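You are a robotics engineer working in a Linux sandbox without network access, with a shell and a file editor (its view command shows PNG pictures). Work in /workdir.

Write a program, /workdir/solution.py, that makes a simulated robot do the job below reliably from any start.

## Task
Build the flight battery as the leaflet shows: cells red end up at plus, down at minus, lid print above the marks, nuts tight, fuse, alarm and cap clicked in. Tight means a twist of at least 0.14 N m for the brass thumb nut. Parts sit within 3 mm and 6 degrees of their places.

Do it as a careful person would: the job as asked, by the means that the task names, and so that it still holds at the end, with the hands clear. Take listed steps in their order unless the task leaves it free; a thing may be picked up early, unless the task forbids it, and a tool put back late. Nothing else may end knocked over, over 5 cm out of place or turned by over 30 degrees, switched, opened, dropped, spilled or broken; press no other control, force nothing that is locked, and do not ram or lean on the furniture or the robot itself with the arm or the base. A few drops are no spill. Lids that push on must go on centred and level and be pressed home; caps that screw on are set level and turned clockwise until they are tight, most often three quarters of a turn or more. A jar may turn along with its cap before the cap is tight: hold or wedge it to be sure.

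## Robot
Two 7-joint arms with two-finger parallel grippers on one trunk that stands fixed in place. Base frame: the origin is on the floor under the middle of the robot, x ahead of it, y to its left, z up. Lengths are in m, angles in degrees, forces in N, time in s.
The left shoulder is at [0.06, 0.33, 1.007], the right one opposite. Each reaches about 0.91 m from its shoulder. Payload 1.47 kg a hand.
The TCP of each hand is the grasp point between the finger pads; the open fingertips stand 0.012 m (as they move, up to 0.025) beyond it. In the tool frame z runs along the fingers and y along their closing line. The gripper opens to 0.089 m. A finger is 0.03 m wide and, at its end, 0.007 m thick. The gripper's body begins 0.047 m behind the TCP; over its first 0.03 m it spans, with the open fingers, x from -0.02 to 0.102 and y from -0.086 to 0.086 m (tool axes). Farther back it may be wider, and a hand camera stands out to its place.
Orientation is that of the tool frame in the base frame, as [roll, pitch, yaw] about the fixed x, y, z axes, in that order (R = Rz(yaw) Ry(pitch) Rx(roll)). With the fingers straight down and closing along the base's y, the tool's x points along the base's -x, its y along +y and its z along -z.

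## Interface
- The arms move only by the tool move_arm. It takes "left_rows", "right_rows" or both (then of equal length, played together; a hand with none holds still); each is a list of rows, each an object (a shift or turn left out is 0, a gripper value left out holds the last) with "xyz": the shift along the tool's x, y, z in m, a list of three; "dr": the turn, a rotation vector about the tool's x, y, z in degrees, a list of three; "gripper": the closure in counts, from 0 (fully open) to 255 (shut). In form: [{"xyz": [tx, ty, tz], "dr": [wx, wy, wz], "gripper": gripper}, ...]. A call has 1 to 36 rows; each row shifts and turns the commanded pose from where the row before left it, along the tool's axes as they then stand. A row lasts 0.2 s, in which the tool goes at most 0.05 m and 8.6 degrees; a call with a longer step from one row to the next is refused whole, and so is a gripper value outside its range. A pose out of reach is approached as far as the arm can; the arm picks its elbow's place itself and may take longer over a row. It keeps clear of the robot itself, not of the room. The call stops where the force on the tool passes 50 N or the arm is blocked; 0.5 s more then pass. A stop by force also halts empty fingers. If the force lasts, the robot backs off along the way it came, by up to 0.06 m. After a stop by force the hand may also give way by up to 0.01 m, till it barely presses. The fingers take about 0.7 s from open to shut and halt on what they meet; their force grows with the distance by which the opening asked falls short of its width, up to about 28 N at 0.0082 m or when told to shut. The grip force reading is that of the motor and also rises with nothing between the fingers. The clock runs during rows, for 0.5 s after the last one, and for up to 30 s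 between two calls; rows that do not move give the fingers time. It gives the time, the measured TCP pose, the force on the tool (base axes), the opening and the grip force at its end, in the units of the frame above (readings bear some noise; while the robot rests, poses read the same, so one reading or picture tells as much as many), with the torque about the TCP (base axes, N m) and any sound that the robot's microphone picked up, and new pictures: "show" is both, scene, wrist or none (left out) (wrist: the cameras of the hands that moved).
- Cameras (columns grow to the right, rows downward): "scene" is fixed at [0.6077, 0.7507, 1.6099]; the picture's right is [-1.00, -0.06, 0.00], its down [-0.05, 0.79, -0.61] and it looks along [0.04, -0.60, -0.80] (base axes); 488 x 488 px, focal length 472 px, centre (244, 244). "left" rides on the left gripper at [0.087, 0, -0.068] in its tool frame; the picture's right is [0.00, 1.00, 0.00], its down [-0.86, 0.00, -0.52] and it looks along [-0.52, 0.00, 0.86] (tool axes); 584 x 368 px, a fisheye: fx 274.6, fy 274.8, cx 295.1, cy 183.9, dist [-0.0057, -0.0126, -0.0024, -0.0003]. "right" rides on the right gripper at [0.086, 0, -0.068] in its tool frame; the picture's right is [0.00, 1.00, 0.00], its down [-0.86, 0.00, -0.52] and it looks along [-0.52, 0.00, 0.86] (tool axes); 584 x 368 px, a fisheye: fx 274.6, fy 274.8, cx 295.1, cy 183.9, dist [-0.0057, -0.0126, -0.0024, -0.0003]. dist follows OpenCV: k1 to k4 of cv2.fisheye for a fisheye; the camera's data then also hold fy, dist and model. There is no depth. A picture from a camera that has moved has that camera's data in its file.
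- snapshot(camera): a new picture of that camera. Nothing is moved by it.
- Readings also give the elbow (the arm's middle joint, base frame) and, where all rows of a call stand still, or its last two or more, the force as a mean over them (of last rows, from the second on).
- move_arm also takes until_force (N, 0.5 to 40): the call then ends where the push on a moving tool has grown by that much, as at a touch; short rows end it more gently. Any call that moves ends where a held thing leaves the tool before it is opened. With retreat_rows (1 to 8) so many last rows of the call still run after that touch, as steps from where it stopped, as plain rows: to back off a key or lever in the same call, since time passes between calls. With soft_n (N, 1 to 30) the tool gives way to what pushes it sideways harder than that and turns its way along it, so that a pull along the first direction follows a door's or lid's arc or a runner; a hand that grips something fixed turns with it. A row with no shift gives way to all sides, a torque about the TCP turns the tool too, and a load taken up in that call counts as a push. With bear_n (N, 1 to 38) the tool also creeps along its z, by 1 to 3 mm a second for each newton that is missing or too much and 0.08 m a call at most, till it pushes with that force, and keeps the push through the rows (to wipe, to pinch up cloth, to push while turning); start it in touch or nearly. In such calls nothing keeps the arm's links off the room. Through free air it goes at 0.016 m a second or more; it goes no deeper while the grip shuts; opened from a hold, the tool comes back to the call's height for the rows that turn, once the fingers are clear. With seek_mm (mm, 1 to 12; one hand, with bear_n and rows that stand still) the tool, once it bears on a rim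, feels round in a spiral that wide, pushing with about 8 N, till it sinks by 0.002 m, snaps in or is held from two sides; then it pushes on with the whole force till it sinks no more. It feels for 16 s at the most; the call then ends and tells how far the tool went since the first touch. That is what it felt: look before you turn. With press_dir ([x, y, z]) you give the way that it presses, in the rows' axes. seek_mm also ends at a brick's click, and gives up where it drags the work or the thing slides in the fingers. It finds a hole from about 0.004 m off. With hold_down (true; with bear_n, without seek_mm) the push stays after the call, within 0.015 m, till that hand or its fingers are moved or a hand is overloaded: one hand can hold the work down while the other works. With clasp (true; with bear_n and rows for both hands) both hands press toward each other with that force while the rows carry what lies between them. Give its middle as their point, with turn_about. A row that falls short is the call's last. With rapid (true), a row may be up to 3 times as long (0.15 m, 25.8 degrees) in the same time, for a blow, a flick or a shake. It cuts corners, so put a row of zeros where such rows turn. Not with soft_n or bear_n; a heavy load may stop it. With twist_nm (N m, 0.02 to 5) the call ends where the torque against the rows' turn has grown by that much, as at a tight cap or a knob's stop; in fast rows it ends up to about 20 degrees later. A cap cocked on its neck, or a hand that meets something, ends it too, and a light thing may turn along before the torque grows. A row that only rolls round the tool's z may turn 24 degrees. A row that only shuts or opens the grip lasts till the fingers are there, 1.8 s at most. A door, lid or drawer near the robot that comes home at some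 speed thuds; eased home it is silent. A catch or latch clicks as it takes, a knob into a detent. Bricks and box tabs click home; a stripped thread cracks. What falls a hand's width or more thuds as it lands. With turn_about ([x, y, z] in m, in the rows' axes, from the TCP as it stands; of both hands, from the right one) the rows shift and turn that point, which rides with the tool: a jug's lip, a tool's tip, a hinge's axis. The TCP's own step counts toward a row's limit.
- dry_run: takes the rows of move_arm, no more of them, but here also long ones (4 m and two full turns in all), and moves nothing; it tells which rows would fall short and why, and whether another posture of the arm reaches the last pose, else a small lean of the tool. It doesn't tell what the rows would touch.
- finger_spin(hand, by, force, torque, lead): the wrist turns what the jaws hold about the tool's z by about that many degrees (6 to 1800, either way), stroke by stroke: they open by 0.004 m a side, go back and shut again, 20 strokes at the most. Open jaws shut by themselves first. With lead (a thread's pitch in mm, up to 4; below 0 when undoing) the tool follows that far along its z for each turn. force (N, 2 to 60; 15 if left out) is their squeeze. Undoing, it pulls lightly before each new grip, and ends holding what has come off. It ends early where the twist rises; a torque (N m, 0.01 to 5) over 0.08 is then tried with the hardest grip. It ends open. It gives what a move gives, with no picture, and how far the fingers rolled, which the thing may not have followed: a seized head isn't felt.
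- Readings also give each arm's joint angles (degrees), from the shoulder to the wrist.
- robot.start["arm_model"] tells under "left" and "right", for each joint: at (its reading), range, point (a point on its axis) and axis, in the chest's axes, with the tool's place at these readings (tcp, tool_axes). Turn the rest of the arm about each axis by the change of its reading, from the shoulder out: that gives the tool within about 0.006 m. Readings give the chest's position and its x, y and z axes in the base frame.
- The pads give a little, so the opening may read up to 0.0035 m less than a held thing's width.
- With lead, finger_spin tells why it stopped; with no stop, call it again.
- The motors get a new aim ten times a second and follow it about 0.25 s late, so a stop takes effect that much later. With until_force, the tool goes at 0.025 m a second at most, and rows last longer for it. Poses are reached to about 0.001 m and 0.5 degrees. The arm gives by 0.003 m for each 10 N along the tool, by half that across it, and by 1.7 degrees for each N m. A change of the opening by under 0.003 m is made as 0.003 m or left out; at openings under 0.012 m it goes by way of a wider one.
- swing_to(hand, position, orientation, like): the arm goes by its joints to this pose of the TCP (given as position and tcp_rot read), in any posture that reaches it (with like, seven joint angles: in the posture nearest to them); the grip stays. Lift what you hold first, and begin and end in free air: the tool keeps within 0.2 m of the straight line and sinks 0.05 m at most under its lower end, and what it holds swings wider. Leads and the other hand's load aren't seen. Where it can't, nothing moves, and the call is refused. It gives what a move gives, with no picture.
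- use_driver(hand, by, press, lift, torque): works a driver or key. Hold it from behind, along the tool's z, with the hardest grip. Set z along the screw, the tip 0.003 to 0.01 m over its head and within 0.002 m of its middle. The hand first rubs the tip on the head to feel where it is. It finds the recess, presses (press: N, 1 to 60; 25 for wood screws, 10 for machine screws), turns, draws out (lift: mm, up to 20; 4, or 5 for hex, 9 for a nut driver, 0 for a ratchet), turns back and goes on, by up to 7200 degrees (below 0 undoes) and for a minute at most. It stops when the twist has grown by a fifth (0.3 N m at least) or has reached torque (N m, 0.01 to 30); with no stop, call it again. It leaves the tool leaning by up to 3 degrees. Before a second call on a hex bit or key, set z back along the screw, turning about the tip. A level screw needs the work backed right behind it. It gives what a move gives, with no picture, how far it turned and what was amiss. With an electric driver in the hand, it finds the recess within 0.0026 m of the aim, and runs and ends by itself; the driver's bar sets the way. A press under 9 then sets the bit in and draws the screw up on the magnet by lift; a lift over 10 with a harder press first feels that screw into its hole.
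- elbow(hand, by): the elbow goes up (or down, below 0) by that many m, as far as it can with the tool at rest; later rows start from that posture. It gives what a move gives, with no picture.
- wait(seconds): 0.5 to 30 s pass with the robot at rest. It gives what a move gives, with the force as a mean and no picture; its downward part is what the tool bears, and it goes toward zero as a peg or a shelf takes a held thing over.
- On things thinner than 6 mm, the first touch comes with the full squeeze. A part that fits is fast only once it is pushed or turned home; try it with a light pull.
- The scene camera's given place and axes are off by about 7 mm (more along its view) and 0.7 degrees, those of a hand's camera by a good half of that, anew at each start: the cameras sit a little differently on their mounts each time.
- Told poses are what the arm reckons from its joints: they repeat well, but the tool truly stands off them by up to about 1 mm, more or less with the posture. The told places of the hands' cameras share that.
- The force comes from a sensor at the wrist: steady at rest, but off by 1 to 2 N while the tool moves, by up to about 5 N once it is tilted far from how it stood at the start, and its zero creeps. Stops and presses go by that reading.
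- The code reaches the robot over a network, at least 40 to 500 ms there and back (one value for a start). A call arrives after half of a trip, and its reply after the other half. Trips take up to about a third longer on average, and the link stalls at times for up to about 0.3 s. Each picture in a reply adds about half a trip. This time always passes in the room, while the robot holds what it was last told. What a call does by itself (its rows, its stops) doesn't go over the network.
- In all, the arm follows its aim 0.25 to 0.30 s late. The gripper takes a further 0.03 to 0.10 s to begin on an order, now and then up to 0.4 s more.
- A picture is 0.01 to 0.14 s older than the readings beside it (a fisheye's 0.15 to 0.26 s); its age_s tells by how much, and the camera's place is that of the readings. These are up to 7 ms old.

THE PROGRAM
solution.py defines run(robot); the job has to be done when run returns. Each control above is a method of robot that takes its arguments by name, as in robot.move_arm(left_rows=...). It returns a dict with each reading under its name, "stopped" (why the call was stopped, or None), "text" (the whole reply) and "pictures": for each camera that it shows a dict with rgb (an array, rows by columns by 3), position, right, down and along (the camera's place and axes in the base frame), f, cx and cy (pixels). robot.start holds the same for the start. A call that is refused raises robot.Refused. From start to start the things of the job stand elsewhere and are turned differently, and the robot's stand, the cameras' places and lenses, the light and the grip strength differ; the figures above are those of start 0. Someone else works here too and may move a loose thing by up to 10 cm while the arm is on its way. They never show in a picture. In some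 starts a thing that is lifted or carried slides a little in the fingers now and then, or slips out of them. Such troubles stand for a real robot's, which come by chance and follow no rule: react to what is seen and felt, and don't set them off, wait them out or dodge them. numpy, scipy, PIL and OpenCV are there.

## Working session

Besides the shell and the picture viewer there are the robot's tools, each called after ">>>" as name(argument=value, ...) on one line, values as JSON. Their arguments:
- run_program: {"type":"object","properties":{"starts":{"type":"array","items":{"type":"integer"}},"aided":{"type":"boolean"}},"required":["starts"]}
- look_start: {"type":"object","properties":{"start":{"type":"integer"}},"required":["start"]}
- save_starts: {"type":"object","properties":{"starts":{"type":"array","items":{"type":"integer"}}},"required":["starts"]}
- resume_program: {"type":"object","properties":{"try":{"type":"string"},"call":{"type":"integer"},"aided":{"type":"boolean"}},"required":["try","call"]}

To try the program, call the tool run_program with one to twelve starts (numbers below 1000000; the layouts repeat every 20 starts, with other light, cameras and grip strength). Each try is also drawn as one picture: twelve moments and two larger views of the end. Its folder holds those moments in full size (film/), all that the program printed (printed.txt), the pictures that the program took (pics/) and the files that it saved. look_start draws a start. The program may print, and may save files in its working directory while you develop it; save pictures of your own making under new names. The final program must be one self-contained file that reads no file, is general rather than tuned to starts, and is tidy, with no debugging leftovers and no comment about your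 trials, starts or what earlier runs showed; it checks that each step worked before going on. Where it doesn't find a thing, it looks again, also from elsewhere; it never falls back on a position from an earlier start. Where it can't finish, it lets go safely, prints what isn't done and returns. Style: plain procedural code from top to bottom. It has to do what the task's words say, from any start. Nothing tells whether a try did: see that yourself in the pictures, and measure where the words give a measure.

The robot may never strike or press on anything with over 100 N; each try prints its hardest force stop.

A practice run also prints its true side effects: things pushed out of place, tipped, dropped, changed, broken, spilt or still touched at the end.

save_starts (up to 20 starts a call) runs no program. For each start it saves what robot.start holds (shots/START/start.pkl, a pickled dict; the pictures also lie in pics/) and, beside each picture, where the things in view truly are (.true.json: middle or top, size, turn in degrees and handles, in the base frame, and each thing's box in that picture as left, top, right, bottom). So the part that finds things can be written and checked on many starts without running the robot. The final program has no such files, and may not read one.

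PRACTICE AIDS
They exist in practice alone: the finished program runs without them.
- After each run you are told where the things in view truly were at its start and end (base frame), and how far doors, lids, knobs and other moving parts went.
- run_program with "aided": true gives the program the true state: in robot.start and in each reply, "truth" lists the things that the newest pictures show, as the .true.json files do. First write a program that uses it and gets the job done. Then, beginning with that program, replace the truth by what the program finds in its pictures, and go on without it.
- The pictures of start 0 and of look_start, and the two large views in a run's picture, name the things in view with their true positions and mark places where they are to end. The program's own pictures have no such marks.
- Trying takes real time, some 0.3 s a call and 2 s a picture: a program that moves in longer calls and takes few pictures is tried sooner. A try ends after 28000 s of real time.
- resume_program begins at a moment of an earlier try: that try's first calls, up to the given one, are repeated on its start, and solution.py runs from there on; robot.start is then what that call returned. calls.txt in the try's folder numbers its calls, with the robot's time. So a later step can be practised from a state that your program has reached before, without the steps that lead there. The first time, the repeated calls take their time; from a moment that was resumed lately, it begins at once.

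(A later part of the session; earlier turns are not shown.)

```bash
cd /workdir/dev; cat src/d_motion.py src/e_grasps.py
```

```text
# ---------------------------------------------------------------- the arms

def joints(hand):
    return np.array(readings[hand + "_joint angles"], float)


def shoulder(hand):
    return np.add(readings["chest position"], readings["arm_model"][hand]["point"][0])


def side_of(hand):
    return np.sign(shoulder(hand)[1])


def chain(hand, angles):
    """For rows of joint angles: the tool's poses, and a point on each joint's axis with that axis."""
    model = readings["arm_model"][hand]
    poses = np.tile(frame(readings["chest position"], np.transpose(readings["chest axes"])), (len(angles), 1, 1))
    axes, points = unit(np.array(model["axis"])), np.array(model["point"])
    turns = twisted(np.pad((angles - model["at"])[..., None] * DEGREE * axes, ((0, 0), (0, 0), (3, 0))))
    turns[..., :3, 3] = points - np.einsum("nkij,kj->nki", turns[..., :3, :3], points)
    pivots, directions = np.zeros((2, len(angles), 7, 3))
    for k in range(7):
        pivots[:, k], directions[:, k] = poses[:, :3] @ np.r_[points[k], 1], poses[:, :3, :3] @ axes[k]
        poses = poses @ turns[:, k]
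    return poses @ frame(model["tcp"], np.transpose(model["tool_axes"])), pivots, directions


def stretch(hand, poses):
    """The share of its length that the arm needs for these tool poses."""
    along = poses[..., :3, 2]
    flange = poses[..., :3, 3] - 0.247 * along - shoulder(hand)
    depth = (flange * along).sum(-1)
    return np.hypot(depth, np.linalg.norm(flange - depth[..., None] * along, axis=-1) - 0.076) / 0.649


def solve_joints(hand, poses, angles):
    """Joint angles for the poses from these first guesses, with the elbow up, and which of them succeeded."""
    limits = np.array(readings["arm_model"][hand]["range"]) + (7, -7)
    for step in range(32):
        reached, pivots, axes = chain(hand, angles)
        error = np.c_[poses[:, :3, 3] - reached[:, :3, 3],
                      0.2 * turn_vector(poses[:, :3, :3] @ reached[:, :3, :3].swapaxes(1, 2))]
        slopes = np.concatenate([np.cross(axes, reached[:, None, :3, 3] - pivots), 0.2 * axes], 2) * DEGREE
        wish = np.zeros_like(angles)
        if step < 22:
            wish[:, 2], wish[:, 6] = -0.4 * angles[:, 2], np.clip(angles[:, 6], -155, 155) - angles[:, 6]
        rest = error - np.einsum("nk,nki->ni", wish, slopes)
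        change = wish + (slopes @ np.linalg.solve(slopes.swapaxes(1, 2) @ slopes + 3e-8 * np.eye(6), rest[..., None]))[..., 0]
        largest = np.abs(change).max(1, keepdims=True)
        if largest.max() < 0.05:
            break
        angles = np.clip(angles + change * 25 / np.maximum(largest, 25), *limits.T)
    return angles, np.linalg.norm(error, axis=1) < MM


def posture(hand, pose):
    """An easy posture for a tool pose, or None."""
    if stretch(hand, pose) > 0.992:
        return None
    out = pose[:3, 3] - 0.247 * pose[:3, 2] - shoulder(hand)
    heading = np.arctan2(out[1], out[0]) / DEGREE * readings["arm_model"][hand]["axis"][0][2]
    lean = np.arcsin(pose[:3, 2] @ unit(out * (1, 1, 0))) / DEGREE
    guess = np.array([heading, 15, 0, 95, 0, 70 - lean, 0])
    (reached,), _, (axes,) = chain(hand, guess[None])
    left = reached[:3, :3].T @ pose[:3, :3]
    roll = np.arctan2(left[1, 0] - left[0, 1], left[0, 0] + left[1, 1]) / DEGREE * np.sign(axes[6] @ reached[:3, 2])
    rolls = [roll] if abs(roll) < 120 else [roll, roll - 360 * np.sign(roll)]
    angles, solved = solve_joints(hand, np.array([pose] * len(rolls)),
                                  np.array([np.r_[guess[:6], np.clip(roll, -160, 160)] for roll in rolls]))
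    return min(angles[solved], key=strain, default=None)


def strain(angles):
    """A cost for a posture that is twisted, stretched or near a joint's end."""
    return (abs(angles[2]) + max(abs(angles[4]) - 60, 0) + 2 * max(abs(angles[6]) - 140, 0)
            + max(50 - angles[3], 0) + max(angles[3] - 155, 0)) / 30


def arm_balls(hand, angles):
    """Centres and radii of balls that cover an arm from its elbow to the gripper."""
    (pose,), (pivots,), _ = chain(hand, angles[None])
    centres = np.r_[np.linspace(pivots[3], pivots[5], 6), carry(pose, np.outer((-0.19, -0.25), Z))]
    return centres, np.array([0.075, 0.065, 0.06, 0.06, 0.06, 0.07, 0.05, 0.055])


# ---------------------------------------------------------------- keeping clear

def cloud_of(bodies):
    return np.concatenate([np.zeros((0, 3))] + [carry(body["pose"], body["shape"]["skin"]) for body in bodies])


def obstacles(hand, *left_out):
    """Points on all that a hand must keep off, the other arm included."""
    centres, radii = arm_balls(OTHER[hand], joints(OTHER[hand]))
    arm = (centres[:, None] + radii[:, None, None] * SIGHTS[::2]).reshape(-1, 3)
    held = [holding[hand]["thing"]] if hand in holding else []
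    return np.r_[cloud_of(all_but(*left_out, *held) + [hand_thing(OTHER[hand])]), arm]


def gap(shape, pose, cloud, enough=0.04):
    """The room between a body and a cloud of points, up to what is enough."""
    points = carry(inverse(pose), cloud)
    points = points[(np.abs(points - shape["middle"]) < shape["half"] + enough).all(1)]
    return min([enough] + [distance_to(block, points).min() for block in shape["blocks"]
                           if len(points) and block["colour"] != "hole"])


def arm_gap(hand, angles, cloud):
    centres, radii = arm_balls(hand, angles)
    apart = np.sqrt(((cloud[::3, None] - centres) ** 2).sum(2).min(0))
    return (np.minimum(apart, centres[:, 2] - TABLE) - radii).min()


def room_at(hand, pose, cloud):
    """The room round a hand and what it holds at a tool pose."""
    bodies = [(hand_thing(hand)["shape"], pose)]
    if hand in holding:
        bodies.append((holding[hand]["thing"]["shape"], pose @ holding[hand]["pose"]))
    return min(min(gap(shape, at, cloud), height_of(shape, at)) for shape, at in bodies)


# ---------------------------------------------------------------- moving

def squeeze_of(grip):
    """The opening to ask for the full grip."""
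    return max(grip["width"] - 9 * MM, 0)


def note(reply):
    """Takes in a reply's readings. What a hand holds goes along with it, as long as it keeps the fingers apart."""
    readings.update({name: value for name, value in reply.items() if name != "pictures"})
    sounds.append(str(reply.get("heard")))
    for hand, hold in list(holding.items()):
        thing = hold["thing"]
        thing["pose"] = tool(hand) @ hold["pose"]
        if readings[hand + "_gripper_width"] < squeeze_of(hold["grip"]) + 1.2 * MM:
            del holding[hand]
            things[:] = all_but(thing)
            raise Setback(f"the {thing['kind']} slipped out of the fingers")
    return reply


def rows_through(start, poses, pace):
    """Rows that lead through the poses, and the pose in which they end. Each makes up for the last one's rounding."""
    rows, at = [], start
    for begin, end in zip([start, *poses], poses):
        twist = twist_between(begin, end)
        count = int(max(np.linalg.norm(twist[:3]) / pace, np.linalg.norm(twist[3:]) / DEGREE / 7)) + 1
        for pose in begin @ twisted(np.outer(np.arange(1, count + 1) / count, twist)):
            step = twist_between(at, pose)
            rows.append({"xyz": step[:3].round(4).tolist(), "dr": np.degrees(step[3:]).round(1).tolist()})
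            at = at @ twisted(np.r_[rows[-1]["xyz"], np.radians(rows[-1]["dr"])])
    return rows, at


def move(robot, hand, *poses, pace=0.03, **guard):
    """Moves the tool straight through the poses; gives why it stopped early, or None. Rows count from the
    commanded pose, about which the measured one scatters, so that pose is kept track of."""
    rows, end = rows_through(aims.pop(hand, tool(hand)), poses, pace)
    for first in range(0, len(rows), 36):
        stopped = note(robot.move_arm(**{hand + "_rows": rows[first:first + 36]}, **guard))["stopped"]
        if stopped:
            return stopped
    if apart(end, tool(hand)) < 3 * MM:
        aims[hand] = end @ twisted(twist_between(end, tool(hand)) * np.repeat((0.25, 0.7), 3))
    return None


def set_opening(robot, hand, width):
    counts = np.interp(-width / MM, (-88.8, -66.8, -44, -22.1, -12, 0), (0, 64, 128, 192, 220, 255))
    note(robot.move_arm(**{hand + "_rows": [{"gripper": round(counts)}]}))


def raised(hand, pose, height):
    """A pose that much higher, and nearer to the shoulder where the arm would be too short."""
    pose = shifted(pose, height * Z)
    inward = unit((shoulder(hand) - pose[:3, 3]) * (1, 1, 0))
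    return shifted(pose, inward * min(height, 0.7 * max(stretch(hand, pose) - 0.97, 0)))


def straight_is_clear(hand, start, end, cloud, margin):
    twist = twist_between(start, end)
    count = int(np.linalg.norm(twist[:3]) / 0.02 + np.linalg.norm(twist[3:]) / DEGREE / 8) + 1
    return all(room_at(hand, start @ twisted(twist * k / count), cloud) > margin for k in range(1, count))


def swing_is_clear(hand, start, end, cloud):
    count = int(np.abs(end - start).max() / 5) + 4
    path = np.linspace(start, end, count)
    return all(room_at(hand, pose, cloud) > 0.022 and arm_gap(hand, angles, cloud) > 0.005
               for angles, pose in zip(path, chain(hand, path)[0]))


def exits(hand, pose, angles, cloud, margin):
    """Poses in free air that a straight line joins with this one, upward or toward the hand's own side,
    each with its distance and its posture."""
    homeward = unit((parking(hand)[:3, 3] - pose[:3, 3]) * (1, 1, 0))
    steps = (0, 0), (0.04, 0), (0.09, 0), (0.15, 0), (0.22, 0), (0.04, 0.08), (0.1, 0.14)
    ends = np.array([raised(hand, shifted(pose, aside * homeward), height) for height, aside in steps])
    postures, solved = solve_joints(hand, ends, np.array([angles] * len(ends)))
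    postures[0] = angles
    return [(apart(pose, end), end, at) for end, at in zip(ends[solved], postures[solved])
            if room_at(hand, end, cloud) > 0.025 and arm_gap(hand, at, cloud) > 0.005
            and straight_is_clear(hand, pose, end, cloud, margin)]


def route(hand, goal):
    """A clear way to a pose: where to rise to, where to swing to and in which posture. None if there is none."""
    start, cloud = tool(hand), obstacles(hand)
    margin = min(room_at(hand, start, cloud), room_at(hand, goal, cloud), 0.012) - 3 * MM
    final = posture(hand, goal)
    if final is None:
        return None
    if (np.abs(final - joints(hand)).max() < 25 and np.linalg.norm(twist_between(start, goal)[3:]) < 25 * DEGREE
            and straight_is_clear(hand, start, goal, cloud, margin)):
        return start, None, None
    pairs = product(exits(hand, start, joints(hand), cloud, margin), exits(hand, goal, final, cloud, margin))
    for (_, rise, first), (_, top, last) in sorted(pairs, key=lambda pair: np.hypot(pair[0][0], pair[1][0])):
        if swing_is_clear(hand, first, last, cloud):
            return rise, top, last
    return None


def apart(one, other):
    return np.linalg.norm(one[:3, 3] - other[:3, 3])


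def swing(robot, hand, pose, angles):
    """Moves by the joints to a pose in a posture; where that is refused, leads the tool along the same curve."""
    aims.pop(hand, None)
    euler = Rotation.from_matrix(pose[:3, :3]).as_euler("xyz", degrees=True)
    try:
        reply = robot.swing_to(hand=hand, position=pose[:3, 3].tolist(), orientation=euler.tolist(), like=angles.tolist())
    except robot.Refused:
        count = int(np.abs(angles - joints(hand)).max() / 6) + 3
        return move(robot, hand, *chain(hand, np.linspace(joints(hand), angles, count)[1:-1])[0], pose)
    return note(reply)["stopped"]


def travel(robot, hand, goal, make_way=True):
    """Brings the tool to a pose through free air; the other arm steps aside if it has to."""
    way, other = route(hand, goal), OTHER[hand]
    if way is None:
        return (make_way and other not in holding and not is_parked(other) and park(robot, other)
                and travel(robot, hand, goal, False))
    rise, top, angles = way
    stopped = ((apart(rise, tool(hand)) > MM and move(robot, hand, rise))
               or (top is not None and swing(robot, hand, top, angles))
               or ((top is None or apart(top, goal) > MM) and move(robot, hand, goal)))
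    return not stopped and apart(tool(hand), goal) < 4 * MM


def pointing(heading, lean, roll=0):
    """The fingers down and leaning toward a heading; with no roll the camera is on that side."""
    return turn(Z, heading) @ turn(Y, -lean) @ np.diag([1.0, -1, -1]) @ turn(Z, roll)


def parking(hand):
    return frame((0.42, 0.5 * side_of(hand), 1.0), pointing(0, 15))


def is_parked(hand):
    return apart(tool(hand), parking(hand)) < 0.02


def park(robot, hand):
    return is_parked(hand) or travel(robot, hand, parking(hand), False)


# ---------------------------------------------------------------- looking

CAMERA = frame((0.0865, 0, -0.068), np.transpose([(0, 1, 0), (-0.8556, 0, -0.5177), (-0.5177, 0, 0.8556)]))


def pictures(robot, *hands):
    """Fresh pictures from the hands' cameras, taken at rest."""
    note(robot.wait(seconds=0.5))
    return [view_from(hand, robot.snapshot(camera=hand)["pictures"][hand]) for hand in hands]


def aimed(rotation, spot, distance, above=0):
    """The tool pose whose camera sees the spot at a distance, so many degrees above the picture's middle."""
    return frame(spot - rotation @ carry(CAMERA, turn(X, above) @ Z * distance), rotation)


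def viewpoints(hand, spot, distance, wish, marks, others, reserved=()):
    """Tool poses with room, best first, from which the camera sees the marks past the other things.
    The wish gives the cost of each direction from the spot to the camera."""
    out = spot - shoulder(hand)
    ahead = np.arctan2(out[1], out[0]) / DEGREE
    rotations = [pointing(ahead, 0, roll) for roll in range(-150, 151, 30)]
    rotations += [pointing(ahead + side, lean, roll) for side in range(-160, 181, 20) for lean in (15, 30, 45, 60, 72)
                  for roll in (range(-150, 181, 30) if lean < 50 else (0, -40, 40, -80, 80)) if abs(side) + lean < 190]
    choices = list(product(rotations, (1, 1.25, 1.6), (-5, 8, 20)))
    poses = np.array([aimed(rotation, spot, distance * scale, above) for rotation, scale, above in choices])
    eyes = (poses @ CAMERA)[:, :3, 3]
    turning = np.linalg.norm(turn_vector(poses[:, :3, :3] @ tool(hand)[:3, :3].T), axis=1)
    across = np.maximum(side_of(hand) * (spot[1] - poses[:, 1, 3] + 0.1 * poses[:, 1, 2]) + 0.04, 0)
    costs = wish(unit(eyes - spot)) + 0.3 * turning + 25 * across * (OTHER[hand] in holding)
    costs += [3 * scale + abs(above - 8) / 40 for _, scale, above in choices]
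    usable = np.flatnonzero((stretch(hand, poses) < 0.98) & (poses[:, 2, 3] > TABLE + 0.045))
    cloud, found = np.r_[obstacles(hand), cloud_of(reserved)], []
    for k in usable[np.argsort(costs[usable])]:
        while found and min(found)[0] <= costs[k]:
            yield poses[found.pop(found.index(min(found)))[1]]
        if room_at(hand, poses[k], cloud) > 0.025 and (hidden := blocked(eyes[k], marks, others).mean()) < 0.7:
            angles = posture(hand, poses[k])
            if angles is not None and strain(angles) < 2.5 and arm_gap(hand, angles, cloud) > 0.02:
                found.append((costs[k] + 3 * hidden + 0.3 * strain(angles), k))
    yield from (poses[k] for _, k in sorted(found))


def take_viewpoint(robot, hand, poses):
    return any(travel(robot, hand, pose, False) for _, pose in zip(range(5), poses))


# ---------------------------------------------------------------- choosing grips

def pinch(spot, axis, width, depth, cost=0.0, fitting=True):
    """A place where the pads may bear on a part, and how far up the pads it should lie."""
    return {"spot": np.array(spot) * MM, "axis": axis, "width": width * MM, "depth": depth * MM,
            "cost": cost, "fitting": fitting}


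PINCHES = {
    "base": [*[pinch((x, 0, 14), Y, 42, 5) for x in (-33, 33)], *[pinch((x, 0, 46), Y, 42, 7, 2) for x in (-87, 87)]],
    "cell": [pinch((0, 0, z), Y, 21, 7) for z in (8, 62)],
    "grid": [pinch((0, 0, 6), Y, 28, 4), *[pinch((x, 0, 19), X, 22, 5, 2, False) for x in (-88, 88)]],
    "link": [pinch((0, 0, 11.5), Y, 5.6, 4), pinch((0, 0, 10), X, 18, 3.5, 1), pinch((0, 0, 0.6), X, 42, 4, 3, False)],
    "panel": [pinch((0, 0, 83), Y, 3, 6)],
    "lid": [pinch((0, 0, 7), Y, 42, 5), pinch((SOCKETS["alarm"], 0, 17), X, 24, 2.2, 3, False)],
    "nut": [pinch((0, 0, 10), Y, 20, 5)],
    "fuse": [pinch((0, 0, 13), X, 29, 4, 0.3), pinch((0, 0, 13), Y, 8, 6), pinch((0, 0, 6.2), Z, 27.6, 3, 2, False)],
    "alarm": [pinch((0, 0, 13), X, 23.6, 5, 0.3), pinch((0, 0, 13), Y, 13.6, 6), pinch((0, 0, 7.6), Z, 27.6, 4, 2, False)],
    "cap": [pinch((0, 0, 10), X, 18.6, 4, 0.3), pinch((0, 0, 10), Y, 10, 6), pinch((0, 0, 4.5), Z, 23, 3.5, 2, False)],
}
# Where on the pad a pinch may lie: mm across it, the share of the pinch's depth, and a cost.
PAD_PLACES = [*[(across, share, abs(across + 1) / 12 + 1.5 * (1 - share))
                for across in (-11.5, -7, 0, 5, 9) for share in (1, 0.6)],
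              (-13.5, 0.6, 2), (11, 0.6, 2), (-14.5, 0.35, 2.8), (12, 0.35, 2.8)]


@lru_cache(maxsize=None)
def grips_of(kind):
    """All the tool's poses in a part's frame that put a pinch between the pads."""
    grips = []
    for hold, sign, angle, (across, share, cost) in product(PINCHES[kind], (1, -1), range(0, 360, 6), PAD_PLACES):
        along = turn(hold["axis"], angle) @ (Y if hold["axis"] is Z else -Z)
        rotation = np.c_[np.cross(sign * hold["axis"], along), sign * hold["axis"], along]
        position = hold["spot"] + rotation @ (-across * MM, 0, share * hold["depth"] - tip_at(hold["width"]))
        pose = frame(position, rotation)
        if gap(hand_shape(round(hold["width"] / MM) + 1), pose, shape_of(kind)["skin"], MM) > 0:
            fitting = hold["fitting"] and (kind != "nut" or angle == across == 0)
            grips.append({**hold, "kind": kind, "pose": pose, "cost": hold["cost"] + cost, "fitting": fitting})
    return grips


def symmetries(kind):
    """The turns that leave a part as it is."""
    step = {"cell": 15, "nut": 15, "base": 360, "lid": 360}.get(kind, 180)
    return np.array([frame(rotation=turn(Z, angle)) for angle in range(0, 360, step)])


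def pick_variants(thing):
    """The poses in which a thing may be taken, with their costs. A panel also lets itself be taken askew."""
    pose, kind = thing["pose"], thing["kind"]
    if kind in ("cell", "nut"):
        pose = pose @ frame(rotation=turn(Z, np.degrees(np.arctan2(pose[2, 1], pose[2, 0])) if abs(pose[2, 2]) < 0.98
                                          else -np.degrees(np.arctan2(pose[1, 0], pose[0, 0])) * pose[2, 2]))
    elif kind == "panel" and pose[2, 2] < 0:
        pose = flipped(thing["shape"], pose, X, 180)
    spot, skews = PINCHES[kind][0]["spot"], range(-24, 25, 4) if kind == "panel" else [0]
    poses = [pose @ same @ frame(spot, turn(X, skew)) @ frame(-spot) for skew in skews for same in symmetries(kind)]
    return np.array(poses), np.repeat(np.abs(skews) / 5, len(symmetries(kind)))


def effort(hand, poses, width):
    """A first cost for tool poses, from their lean and reach; endless where a corner would be in the table."""
    tip = tip_at(width) / MM
    corners = np.array([(-15.5, 0, tip), (12.2, 0, tip), (15, 0, tip - 1.2), (118, 0, -56), (-63, 0, -78)]) * MM
    usable = ((poses[..., 2, :3] @ corners.T).min(-1) + poses[..., 2, 3] > TABLE) & (poses[..., 2, 2] < 0.05)
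    costs, poses = np.full(usable.shape, np.inf), poses[usable]
    lean = np.degrees(np.arccos(np.clip(-poses[:, 2, 2], -1, 1)))
    reach = np.maximum(stretch(hand, poses), stretch(hand, frame(0.07 * Z) @ poses))
    costs[usable] = np.where(reach < 0.988, (lean / 40) ** 1.5 + 20 * np.maximum(reach - 0.94, 0), np.inf)
    return costs


def way_out(pose):
    """The direction nearest to straight up in which open fingers leave what is between them."""
    return unit(Z - pose[2, 1] * pose[:3, 1])


def hand_room(width, pose, cloud, rises=(0,)):
    shape = hand_shape(round(width / MM))
    room = height_of(shape, pose)
    for rise in rises:
        if room > 0:
            room = min(room, gap(shape, shifted(pose, rise * way_out(pose)), cloud, 4 * MM))
    return room


def best_stand(hand, grip, poses, costs, cloud, parts, limit):
    """The cheapest of the tool poses that the hand reaches with room to open: its cost, index and opening.
    Each pose has the part's pose that goes with it."""
    best, skin = (limit, None, None), shape_of(grip["kind"])["skin"]
    order = np.argsort(costs)[:np.count_nonzero(costs < limit)][:120]
    order = order[height_of(hand_shape(round(grip["width"] / MM)), poses[order]) > 0.7 * MM] if len(order) else order
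    for k in order[:12]:
        if costs[k] >= best[0] or hand_room(grip["width"], poses[k], cloud) < 0.5 * MM:
            continue
        with_part = np.r_[cloud, carry(parts[k], skin)]
        rooms = [(hand_room(grip["width"] + 2 * play, poses[k], with_part, (0, 0.008, 0.02, 0.04)), play)
                 for play in np.array([8, 5, 2.5]) * MM]
        room, play = max(rooms, key=lambda pair: min(pair[0], 3 * MM) + 0.1 * pair[1])
        cost = costs[k] + 0.4 * max(3 - room / MM, 0)
        angles = posture(hand, poses[k]) if room > 0.7 * MM and cost < best[0] else None
        if angles is not None and cost + strain(angles) < best[0] and arm_gap(hand, angles, cloud) > 0.01:
            best = cost + strain(angles), k, grip["width"] + 2 * play
    return best


def plan_transfer(thing, goals, goal_costs, fitting):
    """The best hand and grip to take a thing and set it at one of the goals, or None."""
    starts, start_costs = pick_variants(thing)
    cloud, options = cloud_of(all_but(thing)), []
    for hand, grip in product(HANDS, grips_of(thing["kind"])):
        costs = effort(hand, starts @ grip["pose"], grip["width"]) + start_costs
        if costs.min() < np.inf and (grip["fitting"] or not fitting):
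            least = (effort(hand, goals @ grip["pose"], grip["width"]) + goal_costs).min()
            costs += sum(1.5 for old in shunned if old["hand"] == hand and old["grip"]["kind"] == grip["kind"]
                         and np.linalg.norm(twist_between(old["grip"]["pose"], grip["pose"])[3:]) < 20 * DEGREE)
            options.append((grip["cost"] + costs.min() + least, least, hand, grip, costs))
    best, plan = 40, None
    for bound, least, hand, grip, costs in sorted(options, key=lambda option: option[0]):
        if bound > best - 0.4:
            break
        pick_cost, start, opening = best_stand(hand, grip, starts @ grip["pose"], costs, cloud,
                                               [thing["pose"]] * len(starts), best - grip["cost"] - least)
        if start is not None:
            stands = goals @ grip["pose"]
            place_cost, goal, release = best_stand(hand, grip, stands, effort(hand, stands, grip["width"]) + goal_costs,
                                                   cloud, goals, best - grip["cost"] - pick_cost)
            if goal is not None:
                best = grip["cost"] + pick_cost + place_cost
                plan = {"hand": hand, "grip": grip, "pick": inverse(thing["pose"]) @ starts[start] @ grip["pose"],
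                        "opening": opening, "goal": goals[goal], "release": release, "cost": best}
    return plan


def resting_places(thing, rotations, spots, margin, others):
    """For each rotation and spot, the pose in which a thing rests there on the bare table or a bare board,
    and the room that it has, where that is over the margin."""
    shape, boards = thing["shape"], [other for other in others if other["kind"] in BOARDS]
    holders = cloud_of(boards)
    cloud = np.r_[cloud_of(other for other in others if other["kind"] not in BOARDS),
                  holders[holders[:, 2] > TABLE + 11 * MM]]
    for rotation, spot in product(rotations, spots):
        pose = frame((*spot, TABLE), rotation) @ frame(-shape["middle"])
        corners = carry(pose, shape["corners"])
        level = TABLE if corners[:, 0].min() > 0.51 and np.abs(corners[:, 1]).max() < 0.56 else np.nan
        for board in boards:
            plate = board["shape"]["blocks"][0]
            beyond = (np.abs(carry(inverse(board["pose"]), corners)[:, :2]) - plate["half"][:2]).max(1)
            level += 2 * plate["half"][2] if beyond.max() < -5 * MM else 0 if beyond.min() > 8 * MM else np.nan
        pose = shifted(pose, (level - corners[:, 2].min()) * Z)
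        if np.isfinite(level) and (room := gap(shape, pose, cloud, 0.07)) > margin:
            yield pose, room


def staging_goals(thing, pose, up):
    """Ways to let go of a thing so that it comes to rest as in this pose, turned any way, with their costs.
    A side that should be up and is not had best point at the robot: a leaning hand can take it from there."""
    shape, goals, costs = thing["shape"], [], []
    middle = frame(carry(pose, shape["middle"]))
    turns = np.array([middle @ frame(rotation=turn(Z, yaw)) @ inverse(middle)
                      for yaw in range(0, 360, 20 if is_small(thing) else 180)])
    lean = {"link": 22, "nut": 12, "cell": 5}.get(thing["kind"], 0) * (pose[2, :3] @ up > 0.9)
    for axis, angle in [(X, 0), *product((X, Y), (-lean / 2, lean / 2, -lean, lean) if lean else ())]:
        leaning = flipped(shape, pose, axis, angle)
        for drop in (0, 3, 6):
            poses = turns @ shifted(leaning, (drop * MM - height_of(shape, leaning)) * Z)
            ups = poses[:, :3, :3] @ up
            goals += list(poses)
            costs += list(np.where(ups[:, 2] > 0.9, 1.5 * abs(angle) / max(lean, 1), 10 + 6 * (ups[:, 0] > -0.7)) + drop / 4)
    return goals, costs


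def staging_choices(thing, up, avoid=None):
    """Goals near the robot for a thing with the wanted side up, or else on its side, and their costs."""
    long, goals, costs = not is_small(thing), [], []
    spots = [spot for spot in product(np.arange(0.55, 0.72, 0.03), np.arange(-0.54, 0.55, 0.03))
             if avoid is None or np.linalg.norm(spot - avoid[:2]) > 0.17]
    side = X if thing["kind"] in ("cell", "nut") else Y
    for rest in [up] if long or thing["pose"][2, :3] @ up > 0.8 else [up, side, -side]:
        rotations = [turn(Z, yaw) @ turn_onto(rest, Z) for yaw in ((70, 90, 110) if long else (0,))]
        places = sorted(resting_places(thing, rotations, spots, 0.012 if long else 0.025, all_but(thing)),
                        key=lambda place: 0.2 * apart(place[0], thing["pose"]) + 0.3 * abs(place[0][0, 3] - 0.57) - place[1])
        for pose, _ in places[:10:5]:
            more_goals, more_costs = staging_goals(thing, pose, up)
            goals, costs = goals + more_goals, costs + more_costs
    require(goals, f"there is no room to set the {thing['kind']} down")
    return np.array(goals), np.array(costs)
```

```bash
cd /workdir/dev; cat src/f_handling.py
```

```text
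# ---------------------------------------------------------------- taking stock

STOCK = {"tray": 1, "rack": 1, "base": 1, "lid": 1, "panel": 2, "cell": 6, "grid": 1,
         "fuse": 1, "cap": 1, "link": 3, "nut": 2, "alarm": 1}
OPEN = 0.0888
HELD_DOUBT = spread(1.5, (0.5, 3, 0.7))  # in the tool's axes: a held thing turns mostly about the pads' axis
PACK_DOUBT = spread((2, 2, 0.7), (0.1, 0.1, 1))
VIEW_DOUBTS = [spread(0.15, 0.05), spread(1.5, 0.3)]  # of the working hand's camera and of the other one
WIDE_REACHES = (10, 6, 3, 2, 2, 1.5)


def of_kind(kind):
    return [thing for thing in things if thing["kind"] == kind]


def from_above(hand, x, y, height, heading=0):
    """The tool pose whose camera looks straight down on a place on the hand's own side."""
    return aimed(pointing(-heading * side_of(hand), 31), np.array([x, y * side_of(hand), TABLE]), height)


def calibrate_camera(robot, hand):
    for x, y in ((0.55, 0.55), (0.75, 0.55), (0.55, 0.2), (0.65, 0.4)):
        if travel(robot, hand, from_above(hand, x, y, 0.35)):
            views = []
            for width in (0.012, 0.044, OPEN):
                set_opening(robot, hand, width)
                views += pictures(robot, hand)
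            if calibrate(hand, views):
                return True
    return False


def look_over_table(robot, aside):
    views = []
    for hand in HANDS:
        park(robot, OTHER[hand])
        set_opening(robot, hand, OPEN)
        for x, y, heading in ((0.6, 0.42, 0), (0.82, 0.38, 0), (0.79, 0.12, 15), (0.58, 0.12, 15)):
            if any(travel(robot, hand, from_above(hand, x - aside, y + aside, height, heading)) for height in (0.29, 0.34)):
                views += pictures(robot, hand)
        park(robot, hand)
    return views


def is_there(group, views, doubt):
    """Whether the pictures show a group of things about where it should be; it is measured on the way."""
    before = [thing["pose"] for thing in group]
    views = views_of(views, middle_of(group[0]), group[0]["shape"]["radius"])
    (good, count), = measure([group], views, [doubt], [spread(1, 0.3)] * len(views), WIDE_REACHES[is_small(group[0]) * 2:])
    there = good > 0.55 * (count + 10)
    for thing, pose in zip(group, before):
        thing["pose"] = thing["pose"] if there else pose
    return there


def host_of(place):
    return next(thing for thing in of_kind(place["host"]) if "fitted" in thing)


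def place_pack(pose):
    """Puts the base level on the table at a pose, and all fitted parts on their seats."""
    base, = of_kind("base")
    base["pose"] = frame((*pose[:2, 3], TABLE), turn_onto(pose[:3, 2], Z) @ pose[:3, :3])
    for kind in ("grid", "lid", None):
        for thing in things:
            if thing.get("fitted") and kind in (thing["kind"], None):
                thing["pose"] = host_of(thing["fitted"])["pose"] @ thing["fitted"]["pose"]


def pack_with(host=None):
    """The fitted parts that show where the pack is, with this one or else the top one first."""
    place_pack(of_kind("base")[0]["pose"])
    parts = [thing for kind in ("lid", "grid", "base") for thing in of_kind(kind) if "fitted" in thing]
    return sorted(parts, key=lambda thing: thing is not host)


def find_pack(views):
    """Finds the pack as far as it is built, after it may have been pushed aside."""
    if is_there(pack_with(), views, PACK_DOUBT):
        return
    parts, before = pack_parts(), of_kind("base")[0]["pose"]
    kind = f"pack of {len(parts)}"
    BLOCKS[kind] = [{**block, "mid": carry(inverse(before) @ part["pose"], block["mid"])}
                    for part in sorted(parts, key=lambda part: list(BLOCKS).index(part["kind"]))
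                    for block in part["shape"]["blocks"]]
    things[:] = all_but(*parts)
    expect(views, things)
    found = search(kind, views, before[:3, 3], 0.2)
    things.extend(parts)
    pose = require(found, "the pack is not to be seen")["pose"]
    place_pack(pose @ frame(rotation=turn(Z, 180 * (pose[:3, 0] @ before[:3, 0] < 0))))


def take_stock(robot, aside):
    """Looks over the whole table, and finds all that is not where it was or has not been found yet."""
    views = look_over_table(robot, aside)
    things[:] = [thing for thing in things if "fitted" in thing or thing["kind"] in BOARDS
                 or is_there([thing], views, spread(1, 1))]
    if pack_parts():
        find_pack(views)
    expect(views, things)
    for kind, count in STOCK.items():
        side = {"tray": -1, "rack": 1}.get(kind, 0)
        while len(of_kind(kind)) < count and (thing := search(kind, views, np.array([0.7, 0.35 * side]), 0.33 if side else 1)):
            things.append(thing)
            for view in views:
                paint(view, thing)
    boards = [thing for thing in things if thing["kind"] in BOARDS]
    measure([[board] for board in boards], views, [spread((8, 8, 0.3), (0.2, 0.2, 4))] * len(boards), reaches=(6, 4, 3, 2))


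def close_views(robot, thing, count):
    """Pictures of a thing from nearby and from different sides."""
    spot, views = middle_of(thing), []
    marks = carry(thing["pose"], thing["shape"]["skin"])
    marks = marks[marks[:, 2] > spot[2]]
    marks = marks[::max(len(marks) // 30, 1)]

    def wish(sights):
        earlier = [unit(view["camera"][:3, 3] - spot) for view in views]
        return 4 * np.abs(sights[:, 2] - 0.7) + sum(4 * np.maximum(sights @ sight - 0.4, 0) for sight in earlier)

    for hand in sorted(HANDS, key=lambda hand: np.linalg.norm(shoulder(hand) - spot)):
        if len(views) < count and hand not in holding:
            park(robot, OTHER[hand])
            set_opening(robot, hand, OPEN)
            while len(views) < count and take_viewpoint(robot, hand, viewpoints(
                    hand, spot, 0.135 + 0.45 * thing["shape"]["radius"], wish, marks, all_but(thing))):
                views += pictures(robot, hand)
    return views


def inspect(robot, thing):
    """Finds a loose thing's pose from nearby, also if it has been shifted. Gives the pictures."""
    kind = thing["kind"]
    for _ in range(3):
        views, spot = close_views(robot, thing, 2 if kind in ("cell", "panel") else 3), middle_of(thing)
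        require(views, f"no camera gets near the {kind}")
        things[:] = all_but(thing)
        expect(views, things)
        found = thing_near(kind, views, spot)
        if found["match"] < 0.4 or found["fit"] < 0.55:
            found = require(search(kind, views, spot, 0.14), f"the {kind} is not where it was")
        thing["pose"] = found["pose"]
        things.append(thing)
        if np.linalg.norm(middle_of(thing) - spot) < 0.03:
            return views
    raise Setback(f"the {kind} does not stay put")


# ---------------------------------------------------------------- taking and setting down

def feel_way(robot, hand, goal, force=5):
    """Moves to a pose, slowly at the end, until it is there or something is felt. Gives the distance left."""
    way = goal[:3, 3] - tool(hand)[:3, 3]
    if np.linalg.norm(way) < 9 * MM or not move(robot, hand, shifted(goal, -6 * MM * unit(way)), pace=3 * MM,
                                                until_force=force):
        move(robot, hand, goal, pace=1 * MM, until_force=force)
    return (goal[:3, 3] - tool(hand)[:3, 3]) @ unit(way)


def commanded(hand):
    return aims.get(hand, tool(hand))


def rise(robot, hand, height):
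    """Draws open fingers up and off what is between them."""
    pose = commanded(hand)
    move(robot, hand, shifted(pose, height * way_out(pose)), pace=0.01)


def pick(robot, thing, plan, views):
    """Takes a thing as planned, after a last look from just above it, and lifts it."""
    hand, grip, kind = plan["hand"], plan["grip"], thing["kind"]
    shunned.append(plan)
    sounds.clear()
    park(robot, OTHER[hand])
    set_opening(robot, hand, OPEN)
    stand = thing["pose"] @ plan["pick"]
    require(any(travel(robot, hand, shifted(stand, height * way_out(stand))) for height in (0.05, 0.08)),
            f"there is no clear way to the {kind}")
    last, expected = pictures(robot, hand), thing["pose"]
    (good, count), = measure([[thing]], last, [spread(2, 2)])
    thing["pose"] = expected
    require(good >= 0.45 * count, f"the {kind} is not where it was")
    measure([[thing]], last + views, [spread(3, 4)], [spread(0.15, 0.05)] + [spread(0.8, 0.3)] * len(views))
    stand = thing["pose"] @ plan["pick"]
    set_opening(robot, hand, plan["opening"])
    move(robot, hand, shifted(stand, 0.04 * way_out(stand)))
    left = feel_way(robot, hand, stand)
    if left < 2.5 * MM:
        if left > 0.7 * MM:
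            rise(robot, hand, 0.7 * MM)
        set_opening(robot, hand, squeeze_of(grip))
    width = readings[hand + "_gripper_width"]
    if left >= 2.5 * MM or not max(squeeze_of(grip) + 1.5 * MM, grip["width"] - 4 * MM) < width < grip["width"] + 5 * MM:
        let_go(robot, hand, plan["opening"])
        raise Setback(f"the fingers did not close on the {kind}")
    off = twist_between(tool(hand), stand)[:3] * (1, 0, 1)
    holding[hand] = {"thing": thing, "grip": grip, "pose": frame(off) @ inverse(grip["pose"])}
    require(not move(robot, hand, shifted(commanded(hand), 0.016 * Z), pace=4 * MM)
            and not move(robot, hand, raised(hand, commanded(hand), 0.025), pace=0.01), f"the {kind} is stuck")


def let_go(robot, hand, opening):
    holding.pop(hand, None)
    set_opening(robot, hand, opening)
    rise(robot, hand, 0.045)


def tool_for(hand, goal):
    """The tool pose that has the held thing at a goal."""
    return goal @ inverse(holding[hand]["pose"])


def follow_slide(hand, views):
    """Finds by its colours how the held thing has slid and turned between the pads."""
    thing, pads = holding[hand]["thing"], tool(hand) @ frame(0.015 * Z)
    expect(views, all_but(thing))
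    score, steps = scorer(thing["shape"], views, middle_of(thing)), np.arange(-3, 4)
    for shift, angle in ((4 * MM, 12 * DEGREE), (2 * MM, 4 * DEGREE), (1 * MM, 1.5 * DEGREE)):
        slides = twisted(np.array([(x * shift, 0, z * shift, 0, a * angle, 0) for x, z, a in product(steps, repeat=3)]))
        poses = pads @ slides @ inverse(pads) @ thing["pose"]
        thing["pose"] = poses[score(poses)[0].argmax()]


def measure_held(hand, views, others=(), doubts=()):
    """Measures the held thing in the fingers, and other groups with it. Gives the share of each that fits."""
    thing, results = holding[hand]["thing"], []
    before = [other["pose"] for other in things]
    for slid in (False, True):
        if slid:
            set_poses(before)
            follow_slide(hand, views)
        fits = measure([[thing], *others], views, [HELD_DOUBT, *doubts], VIEW_DOUBTS[:len(views)], WIDE_REACHES,
                       [tool(hand)[:3, :3]] + [np.eye(3)] * len(others))
        results.append((fits[:, 0] / (fits[:, 1] + 5), [other["pose"] for other in things]))
        if results[0][0][0] > 0.72 and apart(thing["pose"], tool(hand) @ holding[hand]["pose"]) < 2 * MM:
            break
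    shares, poses = max(results, key=lambda result: result[0][0])
    set_poses(poses if shares[0] > 0.45 else before)
    holding[hand]["pose"] = inverse(tool(hand)) @ thing["pose"]
    return shares


def set_poses(poses):
    for thing, pose in zip(things, poses):
        thing["pose"] = pose


def set_down(robot, hand, goal, release):
    """Carries the held thing to a goal on the table and leaves it there."""
    require(any(travel(robot, hand, shifted(tool_for(hand, goal), height * Z)) for height in (0.04, 0.08)),
            "there is no clear way to set a part down")
    measure_held(hand, pictures(robot, hand))
    stand = tool_for(hand, goal)
    stand = shifted(stand, max(MM - height_of(hand_shape(round(release / MM)), stand), -0.5 * MM) * Z)
    move(robot, hand, shifted(stand, 0.035 * Z))
    feel_way(robot, hand, stand, 4)
    let_go(robot, hand, release)


def transfer(robot, thing, views, goals, costs):
    """Takes a thing and sets it down at one of the goals."""
    plan = require(plan_transfer(thing, goals, costs, False), f"no grip on the {thing['kind']} is within reach")
    pick(robot, thing, plan, views)
    set_down(robot, plan["hand"], plan["goal"], plan["release"])
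    shunned.pop()


def put_away(robot, hand):
    """Lifts the held thing clear and sets it down on a free place."""
    thing, grip, cloud = holding[hand]["thing"], holding[hand]["grip"], obstacles(hand)
    stands = [shifted(commanded(hand), height * Z) for height in (0, 0.03, 0.06, 0.09, 0.12)]
    move(robot, hand, next((stand for stand in stands if room_at(hand, stand, cloud) > 0.015), stands[-1]), pace=5 * MM)
    park(robot, OTHER[hand])
    measure_held(hand, pictures(robot, hand))
    goals, costs = staging_choices(thing, thing.get("up", Z))
    stands = tool_for(hand, goals)
    _, best, release = best_stand(hand, grip, stands, costs + effort(hand, stands, grip["width"]),
                                  cloud_of(all_but(thing)), goals, 40)
    require(best is not None, f"the {thing['kind']} cannot be set down")
    set_down(robot, hand, goals[best], release)
```

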